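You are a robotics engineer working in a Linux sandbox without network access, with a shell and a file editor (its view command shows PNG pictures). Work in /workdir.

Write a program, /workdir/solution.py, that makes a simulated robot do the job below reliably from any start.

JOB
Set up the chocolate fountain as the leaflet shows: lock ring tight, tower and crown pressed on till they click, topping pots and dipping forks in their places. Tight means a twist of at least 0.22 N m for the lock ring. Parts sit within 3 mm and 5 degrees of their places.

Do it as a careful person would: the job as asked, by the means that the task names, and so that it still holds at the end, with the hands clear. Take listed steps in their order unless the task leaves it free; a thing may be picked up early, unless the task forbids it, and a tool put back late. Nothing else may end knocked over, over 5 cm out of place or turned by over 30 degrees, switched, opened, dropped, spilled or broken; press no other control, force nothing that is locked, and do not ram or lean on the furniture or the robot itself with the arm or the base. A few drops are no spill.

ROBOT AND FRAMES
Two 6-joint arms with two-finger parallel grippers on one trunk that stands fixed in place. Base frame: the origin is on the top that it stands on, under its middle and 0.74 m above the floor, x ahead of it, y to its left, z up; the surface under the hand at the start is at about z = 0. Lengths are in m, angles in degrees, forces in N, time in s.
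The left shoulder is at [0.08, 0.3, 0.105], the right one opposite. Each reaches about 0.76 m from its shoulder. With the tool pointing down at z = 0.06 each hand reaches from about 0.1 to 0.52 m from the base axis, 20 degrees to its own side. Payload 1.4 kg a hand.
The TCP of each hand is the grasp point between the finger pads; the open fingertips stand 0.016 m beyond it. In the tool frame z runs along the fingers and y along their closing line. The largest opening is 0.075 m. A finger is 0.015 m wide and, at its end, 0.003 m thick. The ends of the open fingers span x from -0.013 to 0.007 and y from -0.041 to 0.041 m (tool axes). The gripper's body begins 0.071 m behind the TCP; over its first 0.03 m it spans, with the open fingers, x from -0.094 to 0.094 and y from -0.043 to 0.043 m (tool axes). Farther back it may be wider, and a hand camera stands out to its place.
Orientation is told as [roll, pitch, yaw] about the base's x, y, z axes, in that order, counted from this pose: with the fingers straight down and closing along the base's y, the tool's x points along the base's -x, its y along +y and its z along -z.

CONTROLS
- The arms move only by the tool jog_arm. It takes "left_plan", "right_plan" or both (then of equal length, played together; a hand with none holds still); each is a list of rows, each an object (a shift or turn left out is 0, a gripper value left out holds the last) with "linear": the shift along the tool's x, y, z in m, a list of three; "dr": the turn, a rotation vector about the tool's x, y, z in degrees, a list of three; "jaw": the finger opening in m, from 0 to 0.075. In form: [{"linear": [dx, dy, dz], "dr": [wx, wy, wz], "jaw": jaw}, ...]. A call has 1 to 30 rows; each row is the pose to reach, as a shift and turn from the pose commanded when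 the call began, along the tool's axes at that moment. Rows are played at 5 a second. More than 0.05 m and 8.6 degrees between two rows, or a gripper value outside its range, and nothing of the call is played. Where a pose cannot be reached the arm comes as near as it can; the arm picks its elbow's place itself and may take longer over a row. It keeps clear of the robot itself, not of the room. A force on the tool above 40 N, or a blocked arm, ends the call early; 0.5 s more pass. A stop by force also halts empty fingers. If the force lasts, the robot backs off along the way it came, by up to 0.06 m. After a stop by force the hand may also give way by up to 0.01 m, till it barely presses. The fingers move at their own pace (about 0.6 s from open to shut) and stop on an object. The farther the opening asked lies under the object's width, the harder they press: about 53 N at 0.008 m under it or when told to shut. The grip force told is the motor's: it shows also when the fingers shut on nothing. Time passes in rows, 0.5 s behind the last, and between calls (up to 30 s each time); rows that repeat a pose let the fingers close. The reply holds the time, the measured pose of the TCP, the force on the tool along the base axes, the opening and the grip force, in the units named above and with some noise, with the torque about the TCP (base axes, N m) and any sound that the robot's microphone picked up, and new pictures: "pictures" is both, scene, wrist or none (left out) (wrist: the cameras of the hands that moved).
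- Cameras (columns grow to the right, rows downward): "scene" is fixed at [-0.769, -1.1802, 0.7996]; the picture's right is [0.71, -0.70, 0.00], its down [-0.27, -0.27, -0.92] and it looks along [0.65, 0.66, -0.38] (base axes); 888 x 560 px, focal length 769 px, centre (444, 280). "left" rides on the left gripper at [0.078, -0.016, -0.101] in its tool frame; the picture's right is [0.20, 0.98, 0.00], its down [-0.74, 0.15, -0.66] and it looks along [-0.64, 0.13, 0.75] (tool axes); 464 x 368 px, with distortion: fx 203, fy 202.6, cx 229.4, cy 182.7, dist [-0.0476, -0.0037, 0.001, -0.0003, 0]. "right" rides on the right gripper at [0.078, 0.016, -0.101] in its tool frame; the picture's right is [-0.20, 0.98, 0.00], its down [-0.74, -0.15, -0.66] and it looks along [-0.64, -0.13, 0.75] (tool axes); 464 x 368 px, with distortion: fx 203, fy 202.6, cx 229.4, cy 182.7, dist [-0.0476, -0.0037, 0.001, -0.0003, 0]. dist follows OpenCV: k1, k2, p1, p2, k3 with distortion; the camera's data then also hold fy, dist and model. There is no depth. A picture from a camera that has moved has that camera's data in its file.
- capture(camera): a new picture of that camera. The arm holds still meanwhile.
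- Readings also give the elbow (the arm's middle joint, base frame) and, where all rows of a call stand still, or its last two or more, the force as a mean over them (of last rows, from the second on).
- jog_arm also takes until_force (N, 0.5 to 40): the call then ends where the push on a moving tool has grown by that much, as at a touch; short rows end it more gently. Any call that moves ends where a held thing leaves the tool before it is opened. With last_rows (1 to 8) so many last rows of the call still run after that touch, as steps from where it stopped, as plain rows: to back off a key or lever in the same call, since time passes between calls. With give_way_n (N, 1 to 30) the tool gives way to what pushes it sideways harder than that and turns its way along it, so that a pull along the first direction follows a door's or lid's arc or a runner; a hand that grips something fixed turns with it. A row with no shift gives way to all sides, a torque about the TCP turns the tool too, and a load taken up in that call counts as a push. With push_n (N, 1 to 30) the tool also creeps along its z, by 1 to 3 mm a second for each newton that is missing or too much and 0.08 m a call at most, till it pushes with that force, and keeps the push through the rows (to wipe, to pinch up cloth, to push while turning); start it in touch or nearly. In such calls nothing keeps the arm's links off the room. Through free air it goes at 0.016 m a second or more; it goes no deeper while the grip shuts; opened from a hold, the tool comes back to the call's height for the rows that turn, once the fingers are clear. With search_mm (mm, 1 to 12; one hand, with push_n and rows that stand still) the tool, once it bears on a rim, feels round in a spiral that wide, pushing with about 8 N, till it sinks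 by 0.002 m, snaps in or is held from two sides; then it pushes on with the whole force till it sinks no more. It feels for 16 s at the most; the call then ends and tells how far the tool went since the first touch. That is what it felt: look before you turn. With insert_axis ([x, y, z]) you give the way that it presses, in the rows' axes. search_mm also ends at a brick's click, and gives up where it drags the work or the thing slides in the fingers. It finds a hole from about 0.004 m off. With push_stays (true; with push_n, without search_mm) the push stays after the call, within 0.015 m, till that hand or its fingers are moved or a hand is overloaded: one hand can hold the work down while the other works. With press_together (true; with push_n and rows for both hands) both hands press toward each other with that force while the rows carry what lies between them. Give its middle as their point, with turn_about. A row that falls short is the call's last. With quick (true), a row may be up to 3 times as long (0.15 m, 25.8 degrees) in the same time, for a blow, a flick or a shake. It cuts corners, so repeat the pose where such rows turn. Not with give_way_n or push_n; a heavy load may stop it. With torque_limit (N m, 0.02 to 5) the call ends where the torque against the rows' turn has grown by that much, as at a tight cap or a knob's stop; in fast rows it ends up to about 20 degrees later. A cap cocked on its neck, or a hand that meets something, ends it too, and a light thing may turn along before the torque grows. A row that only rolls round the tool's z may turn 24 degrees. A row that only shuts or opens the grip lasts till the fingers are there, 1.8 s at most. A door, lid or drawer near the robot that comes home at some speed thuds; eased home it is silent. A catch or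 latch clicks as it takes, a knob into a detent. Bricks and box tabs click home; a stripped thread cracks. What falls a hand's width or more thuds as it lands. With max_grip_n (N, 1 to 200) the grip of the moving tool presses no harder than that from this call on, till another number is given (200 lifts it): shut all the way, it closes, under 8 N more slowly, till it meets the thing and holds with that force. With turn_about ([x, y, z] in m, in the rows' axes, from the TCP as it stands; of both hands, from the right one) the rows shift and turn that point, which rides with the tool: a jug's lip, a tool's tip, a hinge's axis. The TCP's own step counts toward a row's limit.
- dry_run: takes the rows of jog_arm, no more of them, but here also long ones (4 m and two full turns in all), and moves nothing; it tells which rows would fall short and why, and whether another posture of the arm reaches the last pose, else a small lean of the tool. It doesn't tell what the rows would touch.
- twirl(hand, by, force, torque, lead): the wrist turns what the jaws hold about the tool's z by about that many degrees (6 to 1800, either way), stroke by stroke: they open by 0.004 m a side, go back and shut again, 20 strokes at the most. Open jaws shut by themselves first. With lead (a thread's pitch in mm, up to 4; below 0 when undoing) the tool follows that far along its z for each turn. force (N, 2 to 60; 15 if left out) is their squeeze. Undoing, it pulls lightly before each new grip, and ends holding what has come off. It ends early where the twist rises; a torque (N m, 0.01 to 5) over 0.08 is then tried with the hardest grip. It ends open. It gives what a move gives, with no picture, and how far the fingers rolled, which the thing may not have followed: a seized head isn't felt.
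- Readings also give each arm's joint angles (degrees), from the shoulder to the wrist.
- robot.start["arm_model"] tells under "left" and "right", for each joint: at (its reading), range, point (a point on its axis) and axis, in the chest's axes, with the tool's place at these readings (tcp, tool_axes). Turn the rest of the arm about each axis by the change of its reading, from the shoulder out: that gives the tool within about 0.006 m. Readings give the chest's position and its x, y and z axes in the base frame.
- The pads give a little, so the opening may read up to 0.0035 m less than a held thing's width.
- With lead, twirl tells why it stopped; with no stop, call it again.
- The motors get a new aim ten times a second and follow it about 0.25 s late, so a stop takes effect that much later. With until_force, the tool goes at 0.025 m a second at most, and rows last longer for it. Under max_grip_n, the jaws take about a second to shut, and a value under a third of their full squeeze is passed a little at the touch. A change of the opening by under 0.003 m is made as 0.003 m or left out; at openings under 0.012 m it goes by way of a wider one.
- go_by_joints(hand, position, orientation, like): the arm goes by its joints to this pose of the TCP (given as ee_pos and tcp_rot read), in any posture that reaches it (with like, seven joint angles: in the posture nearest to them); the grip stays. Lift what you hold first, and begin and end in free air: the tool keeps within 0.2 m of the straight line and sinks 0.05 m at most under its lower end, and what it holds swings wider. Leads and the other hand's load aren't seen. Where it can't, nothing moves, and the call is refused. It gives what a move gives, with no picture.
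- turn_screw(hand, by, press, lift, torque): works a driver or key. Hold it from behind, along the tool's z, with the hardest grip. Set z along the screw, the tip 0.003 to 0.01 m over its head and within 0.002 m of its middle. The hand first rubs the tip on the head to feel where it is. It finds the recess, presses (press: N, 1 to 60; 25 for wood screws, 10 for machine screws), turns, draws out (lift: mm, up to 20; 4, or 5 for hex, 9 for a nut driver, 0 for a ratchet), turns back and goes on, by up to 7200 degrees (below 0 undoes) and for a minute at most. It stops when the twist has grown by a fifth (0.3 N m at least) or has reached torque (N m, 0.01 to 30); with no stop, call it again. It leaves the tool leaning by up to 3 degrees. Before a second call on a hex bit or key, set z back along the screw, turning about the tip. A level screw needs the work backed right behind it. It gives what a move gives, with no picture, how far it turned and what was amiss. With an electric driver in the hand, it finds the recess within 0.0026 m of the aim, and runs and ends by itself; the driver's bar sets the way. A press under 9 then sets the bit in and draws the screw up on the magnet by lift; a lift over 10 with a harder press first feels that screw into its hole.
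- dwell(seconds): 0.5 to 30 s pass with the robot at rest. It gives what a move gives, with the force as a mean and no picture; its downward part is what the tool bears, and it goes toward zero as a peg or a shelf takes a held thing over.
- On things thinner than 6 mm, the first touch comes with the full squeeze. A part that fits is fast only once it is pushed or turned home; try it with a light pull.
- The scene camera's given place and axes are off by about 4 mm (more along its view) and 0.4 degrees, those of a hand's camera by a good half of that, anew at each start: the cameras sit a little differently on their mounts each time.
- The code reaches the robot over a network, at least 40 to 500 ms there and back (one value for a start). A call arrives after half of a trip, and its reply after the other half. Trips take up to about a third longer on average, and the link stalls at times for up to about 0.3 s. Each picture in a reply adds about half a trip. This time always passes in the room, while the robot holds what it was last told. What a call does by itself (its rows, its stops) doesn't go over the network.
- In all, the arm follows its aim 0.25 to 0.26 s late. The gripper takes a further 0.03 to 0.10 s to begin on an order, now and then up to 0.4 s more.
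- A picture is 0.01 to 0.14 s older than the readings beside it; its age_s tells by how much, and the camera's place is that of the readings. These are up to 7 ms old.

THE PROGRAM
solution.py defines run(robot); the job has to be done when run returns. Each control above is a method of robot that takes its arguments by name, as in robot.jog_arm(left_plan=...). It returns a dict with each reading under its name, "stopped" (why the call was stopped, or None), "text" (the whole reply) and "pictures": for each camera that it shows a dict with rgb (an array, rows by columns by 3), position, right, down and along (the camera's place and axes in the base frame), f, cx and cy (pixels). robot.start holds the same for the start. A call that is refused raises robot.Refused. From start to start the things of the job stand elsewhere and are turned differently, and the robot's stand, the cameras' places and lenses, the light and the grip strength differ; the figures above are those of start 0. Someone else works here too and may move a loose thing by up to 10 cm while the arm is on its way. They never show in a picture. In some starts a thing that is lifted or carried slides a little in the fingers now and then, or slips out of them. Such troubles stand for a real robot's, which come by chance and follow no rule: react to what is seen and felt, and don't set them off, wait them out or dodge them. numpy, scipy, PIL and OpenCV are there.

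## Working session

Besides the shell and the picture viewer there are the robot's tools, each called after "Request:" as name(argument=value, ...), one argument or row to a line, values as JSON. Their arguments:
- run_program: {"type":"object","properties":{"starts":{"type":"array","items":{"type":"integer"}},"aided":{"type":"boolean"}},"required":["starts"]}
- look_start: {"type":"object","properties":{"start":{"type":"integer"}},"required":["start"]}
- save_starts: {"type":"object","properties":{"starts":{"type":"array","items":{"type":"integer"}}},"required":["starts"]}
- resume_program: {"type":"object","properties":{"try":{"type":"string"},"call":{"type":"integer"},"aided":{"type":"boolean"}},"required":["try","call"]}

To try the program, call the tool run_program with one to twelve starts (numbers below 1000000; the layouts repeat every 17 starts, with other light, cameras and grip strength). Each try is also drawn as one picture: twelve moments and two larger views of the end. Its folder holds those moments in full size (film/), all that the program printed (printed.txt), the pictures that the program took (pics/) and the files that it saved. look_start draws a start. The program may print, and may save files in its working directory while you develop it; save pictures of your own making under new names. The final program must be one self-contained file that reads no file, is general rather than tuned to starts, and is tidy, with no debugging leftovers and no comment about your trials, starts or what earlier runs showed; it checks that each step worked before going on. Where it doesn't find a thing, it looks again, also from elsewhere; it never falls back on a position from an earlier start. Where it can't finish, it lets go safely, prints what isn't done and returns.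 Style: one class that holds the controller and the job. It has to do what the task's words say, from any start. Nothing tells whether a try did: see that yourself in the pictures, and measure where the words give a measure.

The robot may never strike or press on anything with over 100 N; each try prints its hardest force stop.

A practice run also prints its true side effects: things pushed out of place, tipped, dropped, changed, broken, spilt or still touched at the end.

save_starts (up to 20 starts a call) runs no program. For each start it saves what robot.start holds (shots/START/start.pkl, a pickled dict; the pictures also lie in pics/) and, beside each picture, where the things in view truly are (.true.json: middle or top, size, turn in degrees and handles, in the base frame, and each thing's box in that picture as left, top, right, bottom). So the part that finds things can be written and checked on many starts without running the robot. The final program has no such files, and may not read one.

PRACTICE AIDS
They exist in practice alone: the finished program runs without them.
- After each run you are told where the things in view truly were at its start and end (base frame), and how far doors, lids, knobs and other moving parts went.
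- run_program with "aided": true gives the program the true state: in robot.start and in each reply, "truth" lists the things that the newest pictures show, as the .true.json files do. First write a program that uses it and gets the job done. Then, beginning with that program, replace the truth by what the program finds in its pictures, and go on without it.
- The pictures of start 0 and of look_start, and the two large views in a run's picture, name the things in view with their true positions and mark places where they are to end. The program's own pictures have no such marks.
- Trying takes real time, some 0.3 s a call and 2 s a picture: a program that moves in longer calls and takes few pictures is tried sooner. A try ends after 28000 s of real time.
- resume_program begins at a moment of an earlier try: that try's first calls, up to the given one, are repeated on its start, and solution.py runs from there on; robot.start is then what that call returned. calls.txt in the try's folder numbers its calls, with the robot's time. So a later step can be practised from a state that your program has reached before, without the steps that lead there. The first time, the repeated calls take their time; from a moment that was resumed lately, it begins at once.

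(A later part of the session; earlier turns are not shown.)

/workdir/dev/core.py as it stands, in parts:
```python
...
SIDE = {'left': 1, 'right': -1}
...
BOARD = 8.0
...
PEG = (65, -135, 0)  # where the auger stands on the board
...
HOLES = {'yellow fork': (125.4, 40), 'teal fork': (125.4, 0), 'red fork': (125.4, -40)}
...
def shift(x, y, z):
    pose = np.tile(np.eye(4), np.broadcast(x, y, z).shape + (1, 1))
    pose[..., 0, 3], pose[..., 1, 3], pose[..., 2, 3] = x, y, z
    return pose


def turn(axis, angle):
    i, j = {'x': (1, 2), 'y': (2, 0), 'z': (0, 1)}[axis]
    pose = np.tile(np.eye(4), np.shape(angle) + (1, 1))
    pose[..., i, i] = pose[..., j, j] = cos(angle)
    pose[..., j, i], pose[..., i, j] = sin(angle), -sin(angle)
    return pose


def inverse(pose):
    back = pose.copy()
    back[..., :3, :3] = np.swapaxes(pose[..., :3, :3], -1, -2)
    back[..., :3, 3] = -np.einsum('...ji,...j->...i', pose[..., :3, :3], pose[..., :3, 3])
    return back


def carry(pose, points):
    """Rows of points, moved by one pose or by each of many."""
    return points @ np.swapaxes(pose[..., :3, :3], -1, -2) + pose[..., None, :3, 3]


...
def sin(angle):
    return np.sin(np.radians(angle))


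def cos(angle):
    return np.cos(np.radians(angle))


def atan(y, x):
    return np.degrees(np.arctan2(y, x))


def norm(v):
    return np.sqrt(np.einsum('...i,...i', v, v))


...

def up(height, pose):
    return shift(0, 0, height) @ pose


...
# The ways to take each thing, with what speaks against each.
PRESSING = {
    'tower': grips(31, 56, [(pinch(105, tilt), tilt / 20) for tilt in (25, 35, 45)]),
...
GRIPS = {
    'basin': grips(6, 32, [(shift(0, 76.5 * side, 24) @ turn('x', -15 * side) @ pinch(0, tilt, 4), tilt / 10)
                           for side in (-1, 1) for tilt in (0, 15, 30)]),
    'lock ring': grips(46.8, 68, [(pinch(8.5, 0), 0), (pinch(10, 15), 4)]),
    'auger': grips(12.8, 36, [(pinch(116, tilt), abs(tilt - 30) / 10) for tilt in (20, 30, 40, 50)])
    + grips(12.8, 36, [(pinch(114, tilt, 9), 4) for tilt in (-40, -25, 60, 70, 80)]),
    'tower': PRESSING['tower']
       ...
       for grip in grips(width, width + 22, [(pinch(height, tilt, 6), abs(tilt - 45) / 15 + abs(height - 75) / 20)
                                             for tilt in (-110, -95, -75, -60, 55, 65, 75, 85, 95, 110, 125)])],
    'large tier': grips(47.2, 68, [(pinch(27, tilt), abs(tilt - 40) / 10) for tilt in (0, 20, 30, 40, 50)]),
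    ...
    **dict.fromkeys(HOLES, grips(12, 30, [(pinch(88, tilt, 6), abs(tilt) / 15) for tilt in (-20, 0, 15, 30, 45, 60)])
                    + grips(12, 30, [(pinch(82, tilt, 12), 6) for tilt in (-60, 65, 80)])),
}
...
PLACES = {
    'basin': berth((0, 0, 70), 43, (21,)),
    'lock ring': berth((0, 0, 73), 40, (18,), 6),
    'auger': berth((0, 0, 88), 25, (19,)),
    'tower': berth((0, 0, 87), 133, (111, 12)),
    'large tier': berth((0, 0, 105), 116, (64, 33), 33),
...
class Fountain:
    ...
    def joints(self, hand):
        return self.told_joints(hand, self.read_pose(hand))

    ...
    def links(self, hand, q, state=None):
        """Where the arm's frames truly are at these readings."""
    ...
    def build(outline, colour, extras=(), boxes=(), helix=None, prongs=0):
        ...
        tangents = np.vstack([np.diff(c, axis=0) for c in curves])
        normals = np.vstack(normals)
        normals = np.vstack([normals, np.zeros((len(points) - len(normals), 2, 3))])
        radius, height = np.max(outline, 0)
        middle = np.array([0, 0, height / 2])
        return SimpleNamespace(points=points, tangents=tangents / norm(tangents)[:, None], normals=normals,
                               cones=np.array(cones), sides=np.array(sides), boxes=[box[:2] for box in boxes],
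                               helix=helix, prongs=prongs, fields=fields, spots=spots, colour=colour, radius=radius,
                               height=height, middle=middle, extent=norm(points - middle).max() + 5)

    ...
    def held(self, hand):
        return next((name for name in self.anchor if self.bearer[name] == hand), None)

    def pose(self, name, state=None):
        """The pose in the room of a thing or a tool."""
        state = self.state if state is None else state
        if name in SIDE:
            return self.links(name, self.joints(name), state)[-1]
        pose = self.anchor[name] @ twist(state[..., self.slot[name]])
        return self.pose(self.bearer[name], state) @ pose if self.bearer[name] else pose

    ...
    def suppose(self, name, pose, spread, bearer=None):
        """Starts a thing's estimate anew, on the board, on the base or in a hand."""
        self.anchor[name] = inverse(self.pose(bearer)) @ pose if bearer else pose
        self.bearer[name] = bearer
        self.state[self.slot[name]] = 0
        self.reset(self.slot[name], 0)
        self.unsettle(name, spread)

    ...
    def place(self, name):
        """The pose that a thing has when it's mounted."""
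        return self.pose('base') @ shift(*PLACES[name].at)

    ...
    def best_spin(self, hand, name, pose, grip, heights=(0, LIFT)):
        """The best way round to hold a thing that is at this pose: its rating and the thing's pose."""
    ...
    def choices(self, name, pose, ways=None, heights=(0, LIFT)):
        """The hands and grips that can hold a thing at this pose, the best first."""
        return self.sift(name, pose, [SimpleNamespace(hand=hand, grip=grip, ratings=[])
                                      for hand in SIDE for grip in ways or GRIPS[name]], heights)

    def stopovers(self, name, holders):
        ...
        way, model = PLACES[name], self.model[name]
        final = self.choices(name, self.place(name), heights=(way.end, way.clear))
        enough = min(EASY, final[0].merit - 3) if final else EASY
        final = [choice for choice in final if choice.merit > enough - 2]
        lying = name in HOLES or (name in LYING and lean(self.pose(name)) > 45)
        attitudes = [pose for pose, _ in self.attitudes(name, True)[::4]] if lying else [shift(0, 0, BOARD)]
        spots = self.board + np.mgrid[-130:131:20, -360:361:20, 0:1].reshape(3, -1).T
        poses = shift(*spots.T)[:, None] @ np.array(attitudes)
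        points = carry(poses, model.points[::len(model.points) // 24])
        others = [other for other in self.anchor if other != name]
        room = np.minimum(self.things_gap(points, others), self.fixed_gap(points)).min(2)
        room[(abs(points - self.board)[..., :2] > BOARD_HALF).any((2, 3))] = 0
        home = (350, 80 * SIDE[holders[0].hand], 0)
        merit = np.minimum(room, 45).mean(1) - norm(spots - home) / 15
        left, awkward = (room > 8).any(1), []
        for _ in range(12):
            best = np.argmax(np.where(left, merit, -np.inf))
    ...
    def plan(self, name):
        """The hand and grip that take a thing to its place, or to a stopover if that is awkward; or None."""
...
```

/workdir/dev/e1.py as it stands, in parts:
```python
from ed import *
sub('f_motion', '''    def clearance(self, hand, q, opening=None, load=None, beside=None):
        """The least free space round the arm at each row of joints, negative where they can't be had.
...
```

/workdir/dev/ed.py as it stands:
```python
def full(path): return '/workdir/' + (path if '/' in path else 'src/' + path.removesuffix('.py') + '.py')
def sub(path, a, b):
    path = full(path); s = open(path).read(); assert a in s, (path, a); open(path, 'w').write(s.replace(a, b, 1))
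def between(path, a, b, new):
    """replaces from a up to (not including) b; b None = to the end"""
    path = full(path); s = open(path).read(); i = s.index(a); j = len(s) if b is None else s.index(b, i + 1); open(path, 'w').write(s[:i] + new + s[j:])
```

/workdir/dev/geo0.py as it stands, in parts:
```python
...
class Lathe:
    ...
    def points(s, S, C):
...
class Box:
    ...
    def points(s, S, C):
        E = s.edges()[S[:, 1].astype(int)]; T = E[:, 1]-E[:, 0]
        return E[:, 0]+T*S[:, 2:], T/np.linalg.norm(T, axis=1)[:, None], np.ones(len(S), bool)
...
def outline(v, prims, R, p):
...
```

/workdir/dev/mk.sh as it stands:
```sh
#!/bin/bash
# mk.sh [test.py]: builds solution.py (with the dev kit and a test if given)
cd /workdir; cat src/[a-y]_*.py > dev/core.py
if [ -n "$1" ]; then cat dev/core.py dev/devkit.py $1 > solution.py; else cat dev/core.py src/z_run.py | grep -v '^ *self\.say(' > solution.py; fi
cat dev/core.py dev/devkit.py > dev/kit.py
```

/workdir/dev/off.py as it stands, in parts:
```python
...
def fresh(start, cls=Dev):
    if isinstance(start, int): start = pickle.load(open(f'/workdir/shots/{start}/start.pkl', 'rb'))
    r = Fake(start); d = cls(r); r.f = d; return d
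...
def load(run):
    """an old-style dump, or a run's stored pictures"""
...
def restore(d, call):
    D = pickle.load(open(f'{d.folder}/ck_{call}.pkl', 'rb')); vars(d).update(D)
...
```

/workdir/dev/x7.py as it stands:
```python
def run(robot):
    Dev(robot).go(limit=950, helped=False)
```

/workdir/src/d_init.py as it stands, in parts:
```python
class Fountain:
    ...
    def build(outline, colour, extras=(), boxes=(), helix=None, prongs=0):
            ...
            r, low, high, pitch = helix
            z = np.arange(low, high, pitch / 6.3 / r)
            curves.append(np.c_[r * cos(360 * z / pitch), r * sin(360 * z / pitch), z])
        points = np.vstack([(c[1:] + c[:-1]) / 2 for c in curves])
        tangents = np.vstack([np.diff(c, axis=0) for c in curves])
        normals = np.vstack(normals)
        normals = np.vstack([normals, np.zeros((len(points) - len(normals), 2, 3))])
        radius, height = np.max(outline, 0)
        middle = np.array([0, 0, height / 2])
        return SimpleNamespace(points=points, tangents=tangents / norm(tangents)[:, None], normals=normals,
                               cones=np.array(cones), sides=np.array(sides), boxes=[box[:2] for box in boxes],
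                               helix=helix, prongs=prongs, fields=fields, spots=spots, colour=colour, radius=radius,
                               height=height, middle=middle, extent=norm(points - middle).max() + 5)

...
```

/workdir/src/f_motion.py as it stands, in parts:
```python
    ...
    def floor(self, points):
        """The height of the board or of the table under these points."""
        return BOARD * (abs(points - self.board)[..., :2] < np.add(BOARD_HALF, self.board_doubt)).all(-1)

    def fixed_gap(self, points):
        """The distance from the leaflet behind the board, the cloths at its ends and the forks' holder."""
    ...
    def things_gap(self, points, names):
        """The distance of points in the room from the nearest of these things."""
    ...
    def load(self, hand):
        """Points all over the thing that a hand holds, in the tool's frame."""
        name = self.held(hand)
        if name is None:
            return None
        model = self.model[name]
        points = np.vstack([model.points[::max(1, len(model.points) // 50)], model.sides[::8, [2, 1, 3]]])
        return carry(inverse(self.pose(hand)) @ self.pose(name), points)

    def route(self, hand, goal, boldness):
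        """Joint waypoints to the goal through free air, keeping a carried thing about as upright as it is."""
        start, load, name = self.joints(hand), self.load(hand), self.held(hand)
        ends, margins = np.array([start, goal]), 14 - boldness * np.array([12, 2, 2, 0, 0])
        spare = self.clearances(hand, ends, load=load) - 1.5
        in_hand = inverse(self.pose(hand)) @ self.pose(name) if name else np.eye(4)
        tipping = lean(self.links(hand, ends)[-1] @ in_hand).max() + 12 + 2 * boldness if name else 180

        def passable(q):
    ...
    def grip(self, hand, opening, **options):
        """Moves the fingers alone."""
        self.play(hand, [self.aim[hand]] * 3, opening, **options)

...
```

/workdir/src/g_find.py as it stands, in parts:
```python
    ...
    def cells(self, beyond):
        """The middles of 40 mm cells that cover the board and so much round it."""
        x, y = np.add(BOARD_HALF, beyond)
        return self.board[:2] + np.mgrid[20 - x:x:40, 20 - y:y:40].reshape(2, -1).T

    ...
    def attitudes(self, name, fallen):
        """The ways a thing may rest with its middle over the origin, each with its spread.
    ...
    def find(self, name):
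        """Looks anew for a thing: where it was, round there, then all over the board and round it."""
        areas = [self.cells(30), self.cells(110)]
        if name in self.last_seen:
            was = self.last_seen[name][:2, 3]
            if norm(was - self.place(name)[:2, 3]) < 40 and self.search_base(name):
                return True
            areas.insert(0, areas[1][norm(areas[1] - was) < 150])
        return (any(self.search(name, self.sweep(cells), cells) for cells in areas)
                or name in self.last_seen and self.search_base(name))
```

View /workdir/v/a.png

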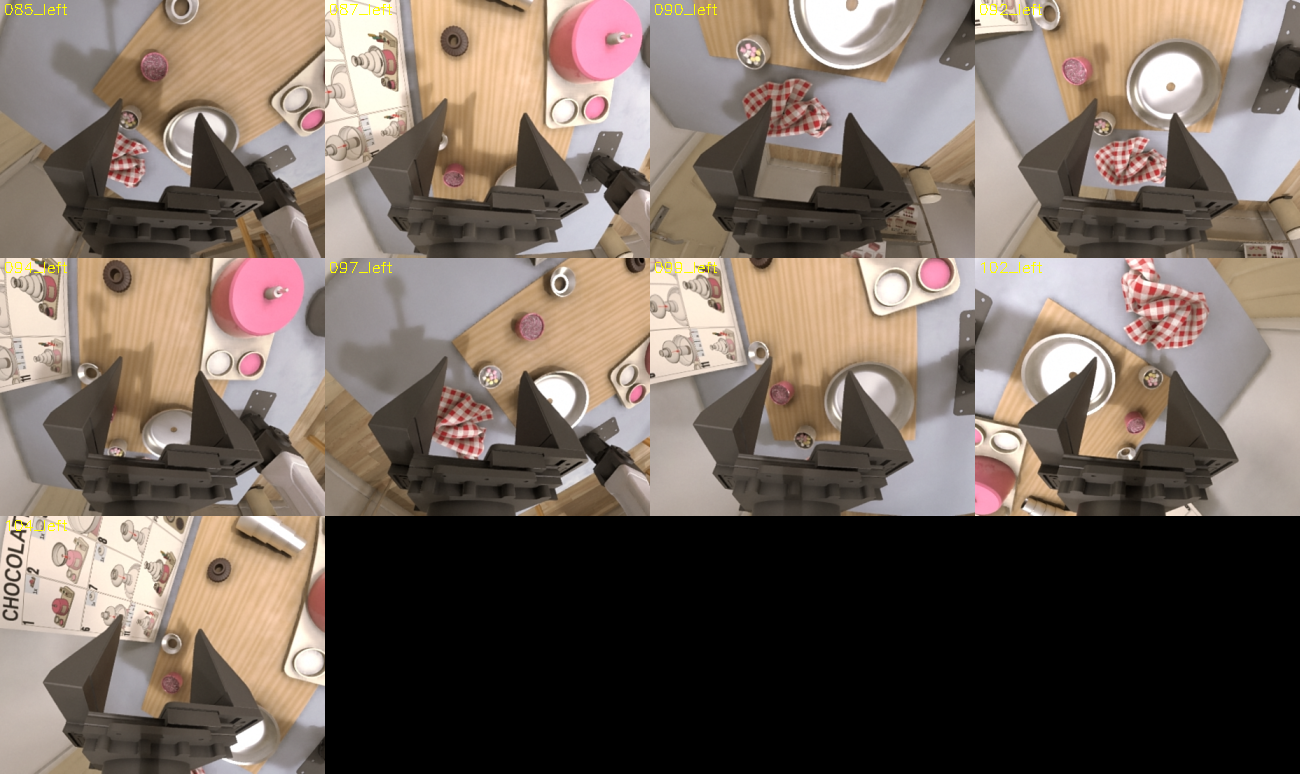

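```bash
cd /workdir/dev && cat > t59.py <<'E'
from off import *
import sys,glob
def routes(folder):
    f=open(folder+'/routes.pkl','rb')
    try:
        while 1: yield pickle.load(f)
    except EOFError: pass
d=fresh(0)
for folder in sorted(sum([glob.glob(f'/workdir/runs/{r}*') for r in sys.argv[1:]],[])):
    out=[]
    for call,a,m,r,t in routes(folder):
        d.state,d.anchor,d.bearer,d.board,d.board_doubt=m['state'],m['anchor'],m['bearer'],m['board'],m['board_doubt']; d.reading.update(m['reading'])
        hand=a[0]; name=d.held(hand)
        if not (name and r): continue
        cs=[d.joints(hand),*r]; q=np.vstack([np.linspace(x,y,int(abs(y-x).max()/0.7)+2) for x,y in zip(cs,cs[1:])])
        M=d.model[name]; pts=np.vstack([np.c_[rr*cos(an),rr*sin(an),z+0*an] for x,y,r0,z0,dr,dz in M.cones for s in np.arange(0,1,3/np.hypot(dr,dz)) for rr,z in [(r0+s*dr,z0+s*dz)] for an in [np.linspace(0,360,int(2*rr)+1)]])
        P=d.links(hand,q)[-1]@inverse(d.pose(hand))@d.pose(name)
        g=d.things_gap(carry(P,pts),[n for n in d.anchor if n!=name]).min(1)
        if g.min()<min(7,g[0]-1,g[-1]-1): out.append(f'{call} {name} b{a[2]} {g.min():.0f}')
    print(folder[-11:],*out,sep='; ')
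E
python t59.py 040 037
```

```text
037_start80
037_start81
037_start82
037_start83
037_start84
037_start85
037_start86
037_start87
037_start88; 110 basin b0 6
037_start89
037_start90
037_start91
/040_start0
/040_start1
/040_start2; 93 basin b0 -3; 141 basin b0 5; 169 basin b0 6
/040_start3
/040_start4
/040_start5
/040_start6
/040_start7
```

```bash
cd /workdir && f(){ echo "== $1"; sed 's/  */ /g' runs/040_start$1/dev.txt | awk -v a=$2 -v b=$3 '{n=substr($1,2)+0; if(n>=a&&n<=b)print}' | grep -v " CK " | sed 's/lean //; s/\[ /[/g' | cut -c1-130; }; f 0 673 847; f 1 513 684; f 1 732 911; f 5 604 786; f 7 545 711
```

```text
== 0
[673] DROP teal fork 3 [216.1 -268.3 115.4] 2.1 true [218 -268 116] 2
[674] !! jog_arm None {'heard': 'thud'}
[675] FORGET teal fork [215.6 -268.6 115. ] 2.3 true [245 -233 14] 90
[690] SEARCH teal fork 92/56 2s 
[690] fetch teal fork False None
[690] FORGET teal fork [244.6 -233.8 11.8] 88.0 true [245 -233 14] 90
[705] SEARCH teal fork 90/51 2s 
[705] fetch teal fork False None
[705] FORGET teal fork [244.6 -234. 11.8] 88.0 true [245 -233 14] 90
[719] SEARCH teal fork 87/48 2s 
[719] fetch teal fork False None
[719] FORGET teal fork [244.1 -232.8 12.4] 90.0 true [245 -233 14] 90
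[731] SEARCH teal fork 90/56 3s 
[731] fetch teal fork False None
[731] FORGET teal fork [244.4 -233.1 12.4] 88.1 true [245 -233 14] 90
[743] SEARCH teal fork 91/59 2s 
[743] fetch teal fork False None
[743] FORGET teal fork [244.3 -233.9 12.7] 89.1 true [245 -233 14] 90
[755] SEARCH teal fork 81/54 3s 
[755] fetch teal fork False None
[755] FORGET teal fork [244.7 -233.9 12.6] 89.1 true [245 -233 14] 90
[768] SEARCH teal fork 87/53 2s 
[768] fetch teal fork False None
[768] FORGET teal fork [243.2 -234.8 13.2] 87.2 true [245 -233 14] 90
[780] SEARCH teal fork 91/57 4s 
[780] fetch teal fork False None
[780] FORGET teal fork [244.2 -234.7 12.8] 89.2 true [245 -233 14] 90
[793] SEARCH teal fork 92/57 3s 
[793] fetch teal fork False None
[793] FORGET teal fork [244.5 -233.5 11.7] 88.6 true [245 -233 14] 90
[806] SEARCH teal fork 93/55 3s 
[806] fetch teal fork False None
[806] FORGET teal fork [243.9 -233.1 12.7] 88.5 true [245 -233 14] 90
[819] SEARCH teal fork 93/57 4s 
[819] fetch teal fork False None
[819] FORGET teal fork [244.7 -233.6 11.6] 88.5 true [245 -233 14] 90
[834] SEARCH teal fork 84/53 2s 
[834] fetch teal fork False None
[834] FORGET teal fork [243.9 -234.4 12.9] 87.7 true [245 -233 14] 90
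[847] SEARCH teal fork 87/54 4s 
[847] fetch teal fork False None
[847] FORGET teal fork [244.5 -233.1 11.8] 87.7 true [245 -233 14] 90
[847] INSTALL teal fork False 
[847] GAVE UP teal fork
== 1
[513] DROP yellow fork 8 [95.1 -243.4 124.1] 5.3 true [93 -245 124] 4
[515] FORGET yellow fork [93.1 -243.5 123.5] 5.6 true [119 -290 14] 90
[529] SEARCH yellow fork 79/45 2s 
[529] fetch yellow fork False None
[529] FORGET yellow fork [121.9 -288.8 12.7] 88.8 true [119 -290 14] 90
[542] SEARCH yellow fork 69/57 3s 
[542] fetch yellow fork False None
[542] FORGET yellow fork [122.3 -288.3 12.5] 88.9 true [119 -290 14] 90
[555] SEARCH yellow fork 83/51 4s 
[555] fetch yellow fork False None
[555] FORGET yellow fork [123. -288.6 11.4] 88.5 true [119 -290 14] 90
[568] SEARCH yellow fork 77/47 3s 
[568] fetch yellow fork False None
[568] FORGET yellow fork [123.1 -288.6 12. ] 90.2 true [119 -290 14] 90
[581] SEARCH yellow fork 74/64 4s 
[581] fetch yellow fork False None
[581] FORGET yellow fork [122. -288.5 12.4] 88.7 true [119 -290 14] 90
[594] SEARCH yellow fork 76/54 3s 
[594] fetch yellow fork False None
[594] FORGET yellow fork [121.5 -287.9 11.5] 87.4 true [119 -290 14] 90
[608] SEARCH yellow fork 79/44 3s 
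[608] fetch yellow fork False None
[608] FORGET yellow fork [122.7 -288.7 11.7] 88.3 true [119 -290 14] 90
[620] SEARCH yellow fork 72/66 3s 
[620] fetch yellow fork False None
[620] FORGET yellow fork [121.7 -288.5 12.3] 88.1 true [119 -290 14] 90
[632] SEARCH yellow fork 81/45 2s 
[632] fetch yellow fork False None
[632] FORGET yellow fork [123.2 -288. 11.3] 88.8 true [119 -290 14] 90
[644] SEARCH yellow fork 73/43 2s 
[644] fetch yellow fork False None
[644] FORGET yellow fork [121.9 -288.6 12.2] 88.3 true [119 -290 14] 90
[659] SEARCH yellow fork 80/47 3s 
[659] fetch yellow fork False None
[659] FORGET yellow fork [121.2 -287.7 12. ] 87.5 true [119 -290 14] 90
[672] SEARCH yellow fork 78/43 3s 
[672] fetch yellow fork False None
[672] FORGET yellow fork [122.3 -288.1 12.7] 89.7 true [119 -290 14] 90
[684] SEARCH yellow fork 77/47 2s 
[684] fetch yellow fork False None
[684] FORGET yellow fork [122.4 -288. 11.5] 88.9 true [119 -290 14] 90
[684] INSTALL yellow fork False 
[684] GAVE UP yellow fork
== 1
[732] DROP red fork 8 [231.2 -221.7 138. ] 7.5 true [228 -224 138] 7
[734] FORGET red fork [231.5 -222. 139.7] 7.6 true [292 -245 10] 94
[747] SEARCH red fork 89/60 4s 
[747] fetch red fork False None
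[747] FORGET red fork [294.7 -243. 4.8] 91.3 true [292 -245 10] 94
[761] SEARCH red fork 91/60 3s 
[761] fetch red fork False None
[761] FORGET red fork [294. -241.6 4.4] 89.4 true [292 -245 10] 94
[775] SEARCH red fork 95/37 3s 
[775] fetch red fork False None
[775] FORGET red fork [294.4 -242.5 5.2] 92.7 true [292 -245 10] 94
[788] SEARCH red fork 92/61 3s 
[788] fetch red fork False None
[788] FORGET red fork [294.3 -242.2 3.9] 90.1 true [292 -245 10] 94
[803] SEARCH red fork 92/60 2s 
[803] fetch red fork False None
[803] FORGET red fork [294.2 -242.3 5. ] 91.9 true [292 -245 10] 94
[814] SEARCH red fork 92/56 2s 
[814] fetch red fork False None
[814] FORGET red fork [294.9 -242.2 4.2] 92.5 true [292 -245 10] 94
[827] SEARCH red fork 89/63 2s 
[827] fetch red fork False None
[827] FORGET red fork [293.9 -242.8 4.9] 89.3 true [292 -245 10] 94
[841] SEARCH red fork 94/65 2s 
[841] fetch red fork False None
[841] FORGET red fork [294. -242.3 4.9] 89.1 true [292 -245 10] 94
[856] SEARCH red fork 91/61 2s 
[856] fetch red fork False None
[856] FORGET red fork [293.7 -242.2 6.1] 91.7 true [292 -245 10] 94
[871] SEARCH red fork 91/58 2s 
[871] fetch red fork False None
[871] FORGET red fork [292.7 -242.4 5.1] 88.7 true [292 -245 10] 94
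[883] SEARCH red fork 91/64 2s 
[883] fetch red fork False None
[883] FORGET red fork [293.6 -242.3 5.4] 90.9 true [292 -245 10] 94
[897] SEARCH red fork 87/59 2s 
[897] fetch red fork False None
[897] FORGET red fork [294.6 -242.4 4.2] 92.2 true [292 -245 10] 94
[911] SEARCH red fork 90/54 2s 
[911] fetch red fork False None
[911] FORGET red fork [294.5 -242.5 5.2] 92.4 true [292 -245 10] 94
[911] INSTALL red fork False 
[911] GAVE UP red fork
== 5
[604] DROP red fork 5 [193.4 -312.9 143.2] 1.5 true [192 -312 143] 1
[606] FORGET red fork [192.4 -312.5 144.2] 1.7 true [176 -357 14] 90
[619] SEARCH red fork 86/59 3s 
[619] fetch red fork False None
[619] FORGET red fork [176.7 -357.3 13.3] 87.7 true [176 -357 14] 90
[633] SEARCH red fork 91/59 2s 
[633] fetch red fork False None
[633] FORGET red fork [176.3 -356. 13.4] 88.9 true [176 -357 14] 90
[646] SEARCH red fork 87/57 2s 
[646] fetch red fork False None
[646] FORGET red fork [176.6 -356.7 12.4] 89.5 true [176 -357 14] 90
[659] SEARCH red fork 87/56 2s 
[659] fetch red fork False None
[659] FORGET red fork [176.6 -356.4 13.3] 88.6 true [176 -357 14] 90
[673] SEARCH red fork 91/61 2s 
[673] fetch red fork False None
[673] FORGET red fork [176.5 -356.9 12.9] 88.4 true [176 -357 14] 90
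[689] SEARCH red fork 90/58 3s 
[689] fetch red fork False None
[689] FORGET red fork [176.2 -357.3 13.1] 87.0 true [176 -357 14] 90
[703] SEARCH red fork 93/56 2s 
[703] fetch red fork False None
[703] FORGET red fork [176.4 -357. 13. ] 88.2 true [176 -357 14] 90
[719] SEARCH red fork 92/55 2s 
[719] fetch red fork False None
[719] FORGET red fork [176.4 -357.2 12.3] 88.2 true [176 -357 14] 90
[732] SEARCH red fork 88/58 2s 
[732] fetch red fork False None
[732] FORGET red fork [176.2 -357.3 12.8] 88.4 true [176 -357 14] 90
[745] SEARCH red fork 92/60 2s 
[745] fetch red fork False None
[745] FORGET red fork [176.7 -356.5 13.1] 88.6 true [176 -357 14] 90
[758] SEARCH red fork 87/50 2s 
[758] fetch red fork False None
[758] FORGET red fork [176.5 -357.3 12.3] 89.7 true [176 -357 14] 90
[771] SEARCH red fork 89/56 2s 
[771] fetch red fork False None
[771] FORGET red fork [176.3 -355.4 13.2] 88.7 true [176 -357 14] 90
[786] SEARCH red fork 94/61 3s 
[786] fetch red fork False None
[786] FORGET red fork [176.2 -356.1 13.1] 87.0 true [176 -357 14] 90
[786] INSTALL red fork False 
[786] GAVE UP red fork
== 7
[545] DROP yellow fork 5 [189.5 -288.5 144.9] 1.9 true [191 -286 146] 2
[546] !! jog_arm None {'heard': 'thud'}
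[547] FORGET yellow fork [189.1 -288.7 144. ] 2.1 true [117 -378 14] 90
[561] SEARCH yellow fork 69/33 4s 
[561] fetch yellow fork False None
[561] FORGET yellow fork [114.7 -381. 11.7] 88.9 true [117 -378 14] 90
[573] SEARCH yellow fork 70/44 2s 
[573] fetch yellow fork False None
[573] FORGET yellow fork [115.1 -379.1 12. ] 87.1 true [117 -378 14] 90
[585] SEARCH yellow fork 68/45 2s 
[585] fetch yellow fork False None
[585] FORGET yellow fork [115. -379.1 12.2] 87.7 true [117 -378 14] 90
[599] SEARCH yellow fork 77/50 2s 
[599] fetch yellow fork False None
[599] FORGET yellow fork [114.9 -378. 12.7] 87.0 true [117 -378 14] 90
[612] SEARCH yellow fork 72/43 2s 
[612] fetch yellow fork False None
[612] FORGET yellow fork [115.3 -379.1 12.6] 89.1 true [117 -378 14] 90
[627] SEARCH yellow fork 74/51 2s 
[627] fetch yellow fork False None
[627] FORGET yellow fork [114.8 -378. 12.6] 87.4 true [117 -378 14] 90
[639] SEARCH yellow fork 78/46 2s 
[639] fetch yellow fork False None
[639] FORGET yellow fork [114.9 -378.9 12.1] 87.8 true [117 -378 14] 90
[651] SEARCH yellow fork 73/46 2s 
[651] fetch yellow fork False None
[651] FORGET yellow fork [115.3 -378.7 12.2] 87.7 true [117 -378 14] 90
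[665] SEARCH yellow fork 69/37 3s 
[665] fetch yellow fork False None
[665] FORGET yellow fork [114.5 -378.9 12.8] 88.3 true [117 -378 14] 90
[676] SEARCH yellow fork 73/50 3s 
[676] fetch yellow fork False None
[676] FORGET yellow fork [114.5 -378.1 12.4] 87.5 true [117 -378 14] 90
[687] SEARCH yellow fork 75/48 3s 
[687] fetch yellow fork False None
[687] FORGET yellow fork [115.3 -379.4 12.1] 89.2 true [117 -378 14] 90
[698] SEARCH yellow fork 70/41 3s 
[698] fetch yellow fork False None
[698] FORGET yellow fork [114.5 -377.8 12.2] 88.3 true [117 -378 14] 90
[711] SEARCH yellow fork 71/40 3s 
[711] fetch yellow fork False None
[711] FORGET yellow fork [114.8 -378.4 12. ] 87.7 true [117 -378 14] 90
[711] INSTALL yellow fork False 
[711] GAVE UP yellow fork
```

```bash
cd /workdir/dev && python - <<'E'
from ed import *
sub('d_init', '''        middle = np.array([0, 0, height / 2])
''', '''        middle = np.array([0, 0, height / 2])
        skin = np.vstack([np.c_[r * cos(around), r * sin(around), z + 0 * around]
                          for r, z in np.vstack(np.linspace(outline[:-1], outline[1:], 30))
                          for around in [np.linspace(0, 360, int(2 * r) + 2)]] + [points])
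''')
E
git -C /workdir status >/dev/null 2>&1; cp src_bak7/d_init.py ../src/d_init.py
cat > t60.py <<'E'
from off import *
CASES=[('040_start0',691,'teal fork'),('040_start1',530,'yellow fork'),('040_start1',748,'red fork'),('040_start5',620,'red fork'),('040_start7',562,'yellow fork')]
def case(run,n,name):
    import glob
    folder=glob.glob(f'/workdir/runs/{run}')[0]; d=fresh(0); d.folder=folder; d.say=print
    cks=sorted(int(f.split('ck_')[1][:-4]) for f in glob.glob(folder+'/ck_*.pkl')); restore(d,max(c for c in cks if c<=n))
    if name not in d.anchor: d.suppose(name,d.last_seen[name],(2,2,1,1,1,2))
    return d
if __name__=='__main__':
  for run,n,name in CASES:
    d=case(run,n,name); P=d.pose(name); way=PLACES[name]
    print(run,name,'tip',P[:3,3]-d.board,'axis',(100*P[:3,2]).round(),'board',d.board,'place',d.place(name)[:3,3])
    for hand in SIDE:
        print(' ',hand,[(round(atan(g.pose[0,2],-g.pose[2,2])),round(max(d.best_spin(hand,name,P,g)[0],-99)),round(max(d.best_spin(hand,name,d.place(name),g,(way.end,way.clear))[0],-99))) for g in GRIPS[name]])
E
python t60.py
```

```text
040_start0 teal fork tip [  96.5 -283.6   10. ] axis [65. 76.  4.] board [356.  32.   0.] place [208.2 -98.7  20.4]
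  left [(-20, -99, 11), (0, -99, -99), (15, -99, 5), (30, -99, 19), (45, -99, 19), (60, -99, 17), (-60, -99, -99), (65, -99, 16), (80, -99, -27)]
  right [(-20, -99, 16), (0, -99, -99), (15, -99, 17), (30, -99, 19), (45, -99, 20), (60, -99, 20), (-60, -99, 11), (65, -99, 19), (80, -99, 16)]
040_start1 yellow fork tip [ -26.1 -248.4   11.6] axis [ 93. -36.   2.] board [344.  88.   0.] place [376.  122.1  20.4]
  left [(-20, -99, 17), (0, -99, -99), (15, -99, 20), (30, -99, 19), (45, -99, 19), (60, -99, 18), (-60, -99, 16), (65, -99, 18), (80, -99, 9)]
  right [(-20, -99, -99), (0, -99, -99), (15, -99, -99), (30, -99, -99), (45, -99, 19), (60, -99, 19), (-60, -99, 16), (65, -99, 19), (80, -51, 10)]
040_start1 red fork tip [ 145.2 -206.9    6. ] axis [ 96. -28.  -2.] board [344.  88.   0.] place [359.   43.9  20.4]
  left [(-20, -99, 13), (0, -99, -99), (15, -99, 19), (30, -99, 19), (45, -99, 17), (60, -99, 16), (-60, -99, -24), (65, -99, 15), (80, -99, 5)]
  right [(-20, -99, -3), (0, -99, -99), (15, -99, -99), (30, -99, 20), (45, -99, 20), (60, -99, 20), (-60, -99, 16), (65, -99, 20), (80, -99, 12)]
040_start5 red fork tip [  79.6 -293.4   11.2] axis [   6. -100.    4.] board [336.  32.   0.] place [201.4 -81.8  20.4]
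  left [(-20, -99, 16), (0, -99, -99), (15, -99, 20), (30, -99, 20), (45, -99, 19), (60, -99, 16), (-60, -99, -99), (65, -99, 12), (80, -99, -21)]
  right [(-20, -99, 17), (0, -99, -4), (15, -99, 20), (30, -99, 20), (45, -99, 20), (60, -99, 20), (-60, -99, 16), (65, -99, 20), (80, -99, 17)]
040_start7 yellow fork tip [ -28.2 -325.8   10.7] axis [ 31. -95.   2.] board [340.  36.   0.] place [308.5 -49.7  20.5]
  left [(-20, -99, 13), (0, -99, -99), (15, -99, 6), (30, -99, 18), (45, -99, 18), (60, -99, 17), (-60, -99, 16), (65, -99, 17), (80, -99, 7)]
  right [(-20, -99, 16), (0, -99, -99), (15, -99, 20), (30, -99, 20), (45, -99, 20), (60, -99, 20), (-60, -99, 16), (65, -99, 20), (80, -99, 12)]
```

```bash
cd /workdir && f(){ echo "== $1"; sed 's/  */ /g' runs/040_start$1/dev.txt | awk -v a=$2 -v b=$3 '{n=substr($1,2)+0; if(n>=a&&n<=b)print}' | grep -v " CK \| align " | sed 's/lean //; s/\[ /[/g' | cut -c1-125; }; f 4 630 886; f 3 542 694; f 0 202 320; f 6 197 387
```

```text
== 4
[630] DROP red fork 3 [175.2 -366.2 135.4] 0.5 true [172 -368 136] 1
[632] !! jog_arm None {'heard': 'thud'}
[632] FORGET red fork [174.8 -365.7 135.2] 0.6 true [370 -416 6] 90
[644] SEARCH red fork 0/18 1s WRONG [0.645, -0.386, 0.006]
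[689] SEARCH red fork 0/25 2s WRONG [0.645, -0.386, 0.006]
[740] SEARCH red fork 0/57 5s WRONG [310.2 -415.1 3.6] 88.1 true [370 -416 6] 90
[740] fetch red fork False None
[740] FORGET red fork [310.2 -415.1 3.6] 88.1 true [370 -416 6] 90
[752] SEARCH red fork 0/55 2s WRONG [310.1 -414.4 2.6] 88.5 true [370 -416 6] 90
[752] fetch red fork False None
[752] FORGET red fork [310.1 -414.4 2.6] 88.5 true [370 -416 6] 90
[763] SEARCH red fork 0/56 2s WRONG [310. -414.2 3. ] 88.7 true [370 -416 6] 90
[763] fetch red fork False None
[763] FORGET red fork [310. -414.2 3. ] 88.7 true [370 -416 6] 90
[777] SEARCH red fork 0/55 2s WRONG [309.6 -415. 3.4] 87.4 true [370 -416 6] 90
[777] fetch red fork False None
[777] FORGET red fork [309.6 -415. 3.4] 87.4 true [370 -416 6] 90
[791] SEARCH red fork 0/58 1s WRONG [309.1 -414.8 3.9] 87.8 true [370 -416 6] 90
[791] fetch red fork False None
[791] FORGET red fork [309.1 -414.8 3.9] 87.8 true [370 -416 6] 90
[804] SEARCH red fork 0/57 2s WRONG [310. -414.1 3. ] 88.5 true [370 -416 6] 90
[804] fetch red fork False None
[804] FORGET red fork [310. -414.1 3. ] 88.5 true [370 -416 6] 90
[817] SEARCH red fork 0/55 2s WRONG [309.7 -414.5 3.3] 88.5 true [370 -416 6] 90
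[817] fetch red fork False None
[817] FORGET red fork [309.7 -414.5 3.3] 88.5 true [370 -416 6] 90
[828] SEARCH red fork 0/52 2s WRONG [309.9 -414.7 3.5] 88.9 true [370 -416 6] 90
[828] fetch red fork False None
[828] FORGET red fork [309.9 -414.7 3.5] 88.9 true [370 -416 6] 90
[842] SEARCH red fork 0/59 2s WRONG [309.4 -414.1 3.5] 87.9 true [370 -416 6] 90
[842] fetch red fork False None
[842] FORGET red fork [309.4 -414.1 3.5] 87.9 true [370 -416 6] 90
[854] SEARCH red fork 90/55 2s 
[854] fetch red fork False ('right', 1, -60, 12)
[863] gap 10.9 12 [-0.3 0.8 -0.2 -0.1 0.1 -0. ]
[867] post left 0.4 [85.7 -23.5 124.3 25.6 119.7 30.5]
[877] sink 26 [1.4 25.3 0.6] [-0.5, -0.2, 1.2] [-39.9 -125.9 98.3] 0.6 true [-39 -126 99] 1
[880] prop [2.2 1.4 3.5] [-0.5, -0.5, 0.4] [-38.1 -124. 74.3] 3.5 true [-38 -124 74] 3
[884] released [0.77, 0.78]
[886] upright red fork [5. 0.1 3.6] [-37.7 -124.6 72.9] 3.6 true [-37 -123 74] 4
[886] INSTALL red fork True [-37.7 -124.6 72.9] 3.6 true [-37 -123 74] 4
== 3
[542] DROP teal fork 8 [221.4 -155. 149.5] 2.5 true [222 -155 149] 1
[543] !! jog_arm None {'heard': 'thud'}
[544] FORGET teal fork [221.5 -155.3 149.1] 2.6 true [268 -180 14] 90
[556] SEARCH teal fork 82/46 4s 
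[556] fetch teal fork False None
[556] FORGET teal fork [270. -180.8 12.6] 88.5 true [268 -180 14] 90
[570] SEARCH teal fork 87/54 3s 
[570] fetch teal fork False None
[570] FORGET teal fork [270.1 -181.7 11.9] 89.3 true [268 -180 14] 90
[583] SEARCH teal fork 77/51 3s 
[583] fetch teal fork False None
[583] FORGET teal fork [270. -181.2 12.2] 87.8 true [268 -180 14] 90
[596] SEARCH teal fork 79/43 3s 
[596] fetch teal fork True ('right', -13, -60, 12)
[606] gap 10.8 12 [-0.9 -0.3 -1. 0.1 -0.5 0.2]
[617] sink -2 [1.5 0.2 0.5] [1.0, -0.4, 3.2] [37.5 -257.4 13.5] 86.9 true [40 -258 13] 87
[621] released [0.86, 0.85]
[621] fetch teal fork False ('left', 11, -60, 12)
[633] gap 10.8 12 [0.6 0.4 -0.9 -0. 0.1 -0.2]
[637] post right -0.1 [49.5 55.2 32.9 49.4 26.8 -70.2]
[651] sink 26 [1.4 26.3 0.4] [0.9, -0.8, -0.2] [5.1 125.8 99.2] 0.4 true [4 126 100] 1
[654] prop [2.6 1.8 3.3] [1.9, 0.6, 0.8] [3.9 125.3 74.7] 3.3 true [3 125 75] 2
[658] released [0.63, 0.59]
[660] upright teal fork [2.3 0. 4.3] [2.6 125.3 72.8] 4.3 true [2 125 74] 3
[660] fetch teal fork False ('left', 23, 15, 12)
[670] gap 10.8 12 [0.7 0.3 0.1 -0.1 -0.1 -0.1]
[675] post right 0.6 [69.4 -18.4 117.7 40.3 98.2 89.9]
[685] sink 26 [0.5 24.5 0.7] [1.1, -0.9, 1.0] [4.5 125.4 97.4] 0.7 true [5 125 98] 1
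[688] prop [0.3 0.8 2.1] [0.2, -0.6, 0.7] [5.4 127.2 73.7] 2.1 true [6 127 75] 1
[692] released [0.73, 0.77]
[694] upright teal fork [0.7 -0. 2.5] [5. 127. 72.8] 2.5 true [6 127 74] 2
[694] INSTALL teal fork True [5. 127. 72.8] 2.5 true [6 127 74] 2
[694] fetch red fork False ('right', 16, 60, 12)
== 0
[202] DROP auger 8 [53.6 -23. 184.4] 1.6 true [53 -23 185] 2
[204] FORGET auger [53.7 -23. 184.2] 1.7 true [-15 -31 99] 94
[218] SEARCH auger 0/28 11s WRONG [0.212, -0.009, 0.099]
[262] SEARCH auger 0/34 58s WRONG [0.212, -0.009, 0.099]
[313] SEARCH auger 0/27 142s WRONG [0.212, -0.009, 0.099]
[320] SEARCH BASE auger False [18, 11, 11, 6, 15, 15, 13, 12, 11, 14, 17, 11, 14, 16, 15, 16, 14] 
[320] INSTALL auger False 
[320] GAVE UP auger
== 6
[197] DROP auger 8 [20.2 -17.1 192.3] 1.4 true [18 -16 192] 2
[198] !! jog_arm None {'heard': 'thud'}
[199] FORGET auger [20. -17.4 192.2] 1.4 true [173 14 20] 90
[206] SEARCH BASE auger False [12, 13, 13, 13, 10, 8, 11, 13, 16, 12, 12, 10, 11, 13, 14, 11, 8] 
[221] SEARCH auger 52/37 16s 
[221] fetch auger False None
[221] FORGET auger [169.7 18.6 18.9] 91.4 true [173 14 20] 90
[235] SEARCH auger 56/37 17s 
[235] fetch auger False None
[235] FORGET auger [171.2 17.3 18.8] 90.8 true [173 14 20] 90
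[249] SEARCH auger 55/37 15s 
[249] fetch auger False None
[249] FORGET auger [173.4 17.4 19.3] 88.3 true [173 14 20] 90
[262] SEARCH auger 48/36 23s 
[262] fetch auger False None
[262] FORGET auger [171.5 17.1 19.8] 90.0 true [173 14 20] 90
[279] SEARCH auger 49/35 23s 
[279] fetch auger False None
[279] FORGET auger [171.6 17.4 19.2] 91.9 true [173 14 20] 90
[293] SEARCH auger 58/34 23s 
[293] fetch auger False None
[293] FORGET auger [173.9 17.3 18.9] 87.8 true [173 14 20] 90
[309] SEARCH auger 48/28 21s 
[309] fetch auger False None
[309] FORGET auger [171.6 17.4 19.1] 89.5 true [173 14 20] 90
[321] SEARCH auger 53/33 17s 
[321] fetch auger False None
[321] FORGET auger [170.8 17.9 18.1] 89.8 true [173 14 20] 90
[333] SEARCH auger 54/35 16s 
[333] fetch auger False None
[333] FORGET auger [171.3 17. 18.2] 90.3 true [173 14 20] 90
[346] SEARCH auger 60/23 16s 
[346] fetch auger False None
[346] FORGET auger [173.9 16.7 19.1] 88.4 true [173 14 20] 90
[359] SEARCH auger 48/32 12s 
[359] fetch auger False None
[359] FORGET auger [172. 18.1 19.5] 89.7 true [173 14 20] 90
[373] SEARCH auger 57/24 27s 
[373] fetch auger False None
[373] FORGET auger [171.4 17.1 17.5] 90.7 true [173 14 20] 90
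[387] SEARCH auger 61/41 31s 
[387] fetch auger False None
[387] FORGET auger [171.3 17.1 17.5] 90.3 true [173 14 20] 90
[387] INSTALL auger False 
[387] GAVE UP auger
```

```bash
cd /workdir/dev && python - <<'E'
from ed import *
sub('c_math', '''def up(height, pose):''', '''def thin(points, count):
    """So many of the points, each as far as can be from those before it."""
    chosen, gaps = [], np.full(len(points), np.inf)
    for _ in range(count):
        chosen.append(points[gaps.argmax()])
        gaps = np.minimum(gaps, norm(points - chosen[-1]))
    return np.array(chosen)


def up(height, pose):''')
sub('d_init', '''        middle = np.array([0, 0, height / 2])
''', '''        middle = np.array([0, 0, height / 2])
        r, z = np.vstack(np.linspace(outline[:-1], outline[1:], 12)).T
        skin = np.vstack([points, *carry(turn('z', np.arange(0, 360, 6)), np.c_[r, 0 * r, z])])
''')
sub('d_init', '''height=height, middle=middle, extent=norm(points - middle).max() + 5)''',
 '''height=height, middle=middle, extent=norm(points - middle).max() + 5,
                               skin=thin(skin, 50 + int(2 * radius)))''')
between('f_motion', '''        if name is None:
            return None
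        model = self.model[name]''', '''    def route(''', '''        return carry(inverse(self.pose(hand)) @ self.pose(name), self.model[name].skin) if name else None

''')
sub('h_plan', "model.points[::len(model.points) // 24])", "model.skin[:50])")
sub('c_math', "for tilt in (-40, -25, 60, 70, 80)]),", "for tilt in (-40, -25, 60, 70, 80, *ACROSS)]),")
sub('c_math', "for tilt in (-60, 65, 80)])),", "for tilt in (65, 80, *ACROSS)])),")
sub('c_math', "for tilt in (-110, -95, -75, -60, 55, 65, 75, 85, 95, 110, 125)])],", "for tilt in (55, 65, 75, 85, *ACROSS)])],")
sub('c_math', "PRESSING = {", "ACROSS = (-125, -110, -95, -75, -60, 95, 110, 125)  # tilts for things that lie\nPRESSING = {")
sub('g_find', "areas = [self.cells(30), self.cells(110)]", "areas = [self.cells(30), self.cells(150)]")
E
./mk.sh dev/x7.py; cat > t61.py <<'E'
from t60 import *
import sys
rng=np.random.default_rng(int(sys.argv[1]))
if sys.argv[2]=='cases':
    for run,n,name in CASES+[('040_start6',222,'auger'),('040_start3',557,'teal fork')]:
        d=case(run,n,name); t0=time.process_time(); c=d.plan(name)
        print(run,name,c and (c.hand,round(atan(c.grip.pose[0,2],-c.grip.pose[2,2])),np.round(c.ratings).tolist()),d.detour,round(time.process_time()-t0,1),flush=True)
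else:
  for k in range(int(sys.argv[3])):
    if sys.argv[2]=='fork':
        run,n,name=CASES[k%len(CASES)]; d=case(run,n,name); at0=d.board+(137,-340,0); sd=(55,70,0)
    else:
        name='auger'; run,n=[('040_start6',222),('040_start0',205),('040_start1',225),('040_start3',230),('040_start5',220)][k%5]; d=case(run,n,name); at0=d.board+PEG; sd=(50,50,0)
    while 1:
        m=at0+rng.normal(size=3)*sd; A=d.attitudes(name,True); P=shift(m[0],m[1],d.floor(m)-BOARD)@A[rng.integers(len(A))][0]
        pts=carry(P,d.model[name].skin)
        if min(d.fixed_gap(pts).min()+6,d.things_gap(pts,[o for o in d.anchor if o!=name]).min())>1: break
    d.suppose(name,P,np.zeros(6)); t0=time.process_time(); c=d.plan(name); first=c or d.choices(name,P)
    g=carry(P,np.array([[0,0,84. if name in HOLES else 114]]))
    print(run[-1],(g[0]-d.board)[:2].round(),round(atan(P[1,2],P[0,2])),f'fix {d.fixed_gap(g)[0]+6:.0f} th {d.things_gap(g,[o for o in d.anchor if o!=name])[0]:.0f}',c and (c.hand,round(atan(c.grip.pose[0,2],-c.grip.pose[2,2])),np.round(c.ratings).tolist()),d.detour,'' if c else f'NONE first {len(first)}',round(time.process_time()-t0),flush=True)
E
python t59.py 040_start2; (python t61.py 0 cases; python t61.py 1 auger 20) > out/a.txt 2>&1 & python t61.py 1 fork 30 > out/b.txt 2>&1; wait; cat out/a.txt out/b.txt | sed 's/  */ /g'
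```

```text
/040_start2; 93 basin b0 -3; 141 basin b0 5; 169 basin b0 6
040_start0 teal fork ('right', 110, [9.0, 14.0]) True 1.4
040_start1 yellow fork ('right', 95, [10.0, 18.0]) True 1.6
040_start1 red fork None False 0.2
040_start5 red fork ('right', 125, [-2.0, 13.0]) True 2.8
040_start7 yellow fork ('right', -110, [4.0, 12.0]) True 1.2
040_start6 auger ('left', -95, [14.0, 20.0]) True 1.5
040_start3 teal fork ('right', 125, [6.0, 7.0]) True 3.7
6 [ 105. -141.] -64 fix 37 th 18 None False NONE first 0 1
0 [ 158. -134.] -24 fix 40 th 34 ('left', 125, [4.0, 19.0]) True 1
1 [ 123. -160.] -56 fix 60 th 17 None False NONE first 0 1
3 [ 87. -224.] -96 fix 76 th 42 ('right', -60, [17.0, 16.0]) False 0
5 [ -16. -117.] 144 fix 80 th 7 ('right', -95, [6.0, 20.0]) True 10
6 [ 46. -122.] -96 fix 20 th 40 ('right', -75, [-11.0, 15.0]) False 0
0 [ 56. -140.] -72 fix 8 th 37 ('right', 95, [6.0, 14.0]) False 0
1 [ 66. -254.] -136 fix 51 th 14 ('right', -60, [8.0, 16.0]) False 0
3 [ 77. -168.] -160 fix 32 th 75 ('right', -75, [12.0, 15.0]) False 0
5 [ 132. -158.] 24 fix 62 th 36 ('right', 110, [17.0, 19.0]) True 5
6 [ 95. -59.] 40 fix 79 th 59 ('left', 80, [17.0, 20.0]) False 0
0 [ -3. -71.] 128 fix 91 th 55 ('right', -95, [18.0, 20.0]) True 5
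1 [ 53. -99.] 120 fix 35 th 19 ('right', 95, [13.0, 16.0]) False 0
3 [ 62. -162.] -32 fix 24 th 75 ('right', 80, [4.0, 20.0]) False 0
5 [ 39. -152.] 176 fix 29 th 54 ('left', -60, [18.0, 16.0]) False 0
6 [ 34. -215.] -112 fix 83 th 33 ('right', -60, [18.0, 16.0]) False 0
0 [146. -58.] -24 fix 50 th 68 ('left', 125, [19.0, 19.0]) True 2
1 [ 9. -96.] 120 fix 65 th 20 ('right', -95, [13.0, 20.0]) True 2
3 [ 85. -86.] 152 fix 50 th 30 ('right', -75, [9.0, 15.0]) False 0
5 [34. 58.] 72 fix 147 th 29 ('left', 70, [17.0, 20.0]) False 0
0 [ 170. -311.] -64 fix 13 th 75 None False NONE first 0 0
1 [ 216. -322.] -24 fix 59 th 71 ('right', 110, [14.0, 15.0]) True 2
1 [ 187. -341.] -56 fix 30 th 75 None False NONE first 0 0
5 [ 164. -423.] -96 fix 7 th 75 None False NONE first 0 0
7 [ 63. -361.] -16 fix 54 th 75 ('right', 110, [15.0, 13.0]) True 2
0 [ 94. -219.] -136 fix 81 th 75 ('right', -75, [17.0, 13.0]) False 0
1 [ 64. -355.] -112 fix 53 th 75 ('right', -95, [1.0, 17.0]) True 1
1 [ 156. -477.] -136 fix 46 th 75 None False NONE first 0 1
5 [ 52. -316.] 96 fix 65 th 75 ('right', 80, [16.0, 17.0]) False 0
7 [ -12. -331.] 144 fix 109 th 75 ('right', -75, [17.0, 15.0]) False 0
0 [ 80. -340.] -48 fix 37 th 75 ('right', 125, [11.0, 12.0]) True 1
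1 [ 151. -260.] 40 fix 40 th 60 ('right', 95, [4.0, 18.0]) True 2
1 [ 61. -329.] -104 fix 56 th 75 ('right', -95, [15.0, 16.0]) True 2
5 [ 104. -255.] -32 fix 45 th 75 ('right', 95, [6.0, 10.0]) True 2
7 [ 79. -395.] 144 fix 38 th 62 None False NONE first 0 0
0 [ 88. -241.] -152 fix 59 th 75 ('right', -75, [17.0, 13.0]) False 0
1 [ -3. -318.] 136 fix 120 th 75 ('right', -60, [13.0, 16.0]) False 0
1 [ 182. -291.] 152 fix 25 th 75 None False NONE first 0 1
5 [ 95. -109.] 72 fix 37 th 74 ('left', 65, [12.0, 12.0]) False 0
7 [ -31. -312.] 128 fix 128 th 75 ('right', -75, [16.0, 15.0]) False 0
0 [ 268. -395.] 24 fix 111 th 75 None False NONE first 0 0
1 [ 180. -452.] -24 fix 32 th 57 ('right', 95, [9.0, 18.0]) True 1
1 [ 28. -140.] -32 fix 34 th 58 ('left', 95, [11.0, 16.0]) True 2
5 [ 142. -269.] 160 fix 31 th 75 ('right', -60, [0.0, 16.0]) False 0
7 [ 69. -295.] -128 fix 48 th 75 ('right', -60, [13.0, 16.0]) False 0
0 [ 197. -409.] -128 fix 40 th 58 None False NONE first 0 1
1 [ 77. -243.] 0 fix 57 th 75 ('right', 95, [18.0, 18.0]) True 2
1 [ 187. -413.] 40 fix 30 th 75 None False NONE first 0 0
5 [ 93. -387.] -24 fix 24 th 75 ('right', 125, [-14.0, 13.0]) True 2
7 [ 182. -372.] -96 fix 25 th 53 None False NONE first 0 0
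```

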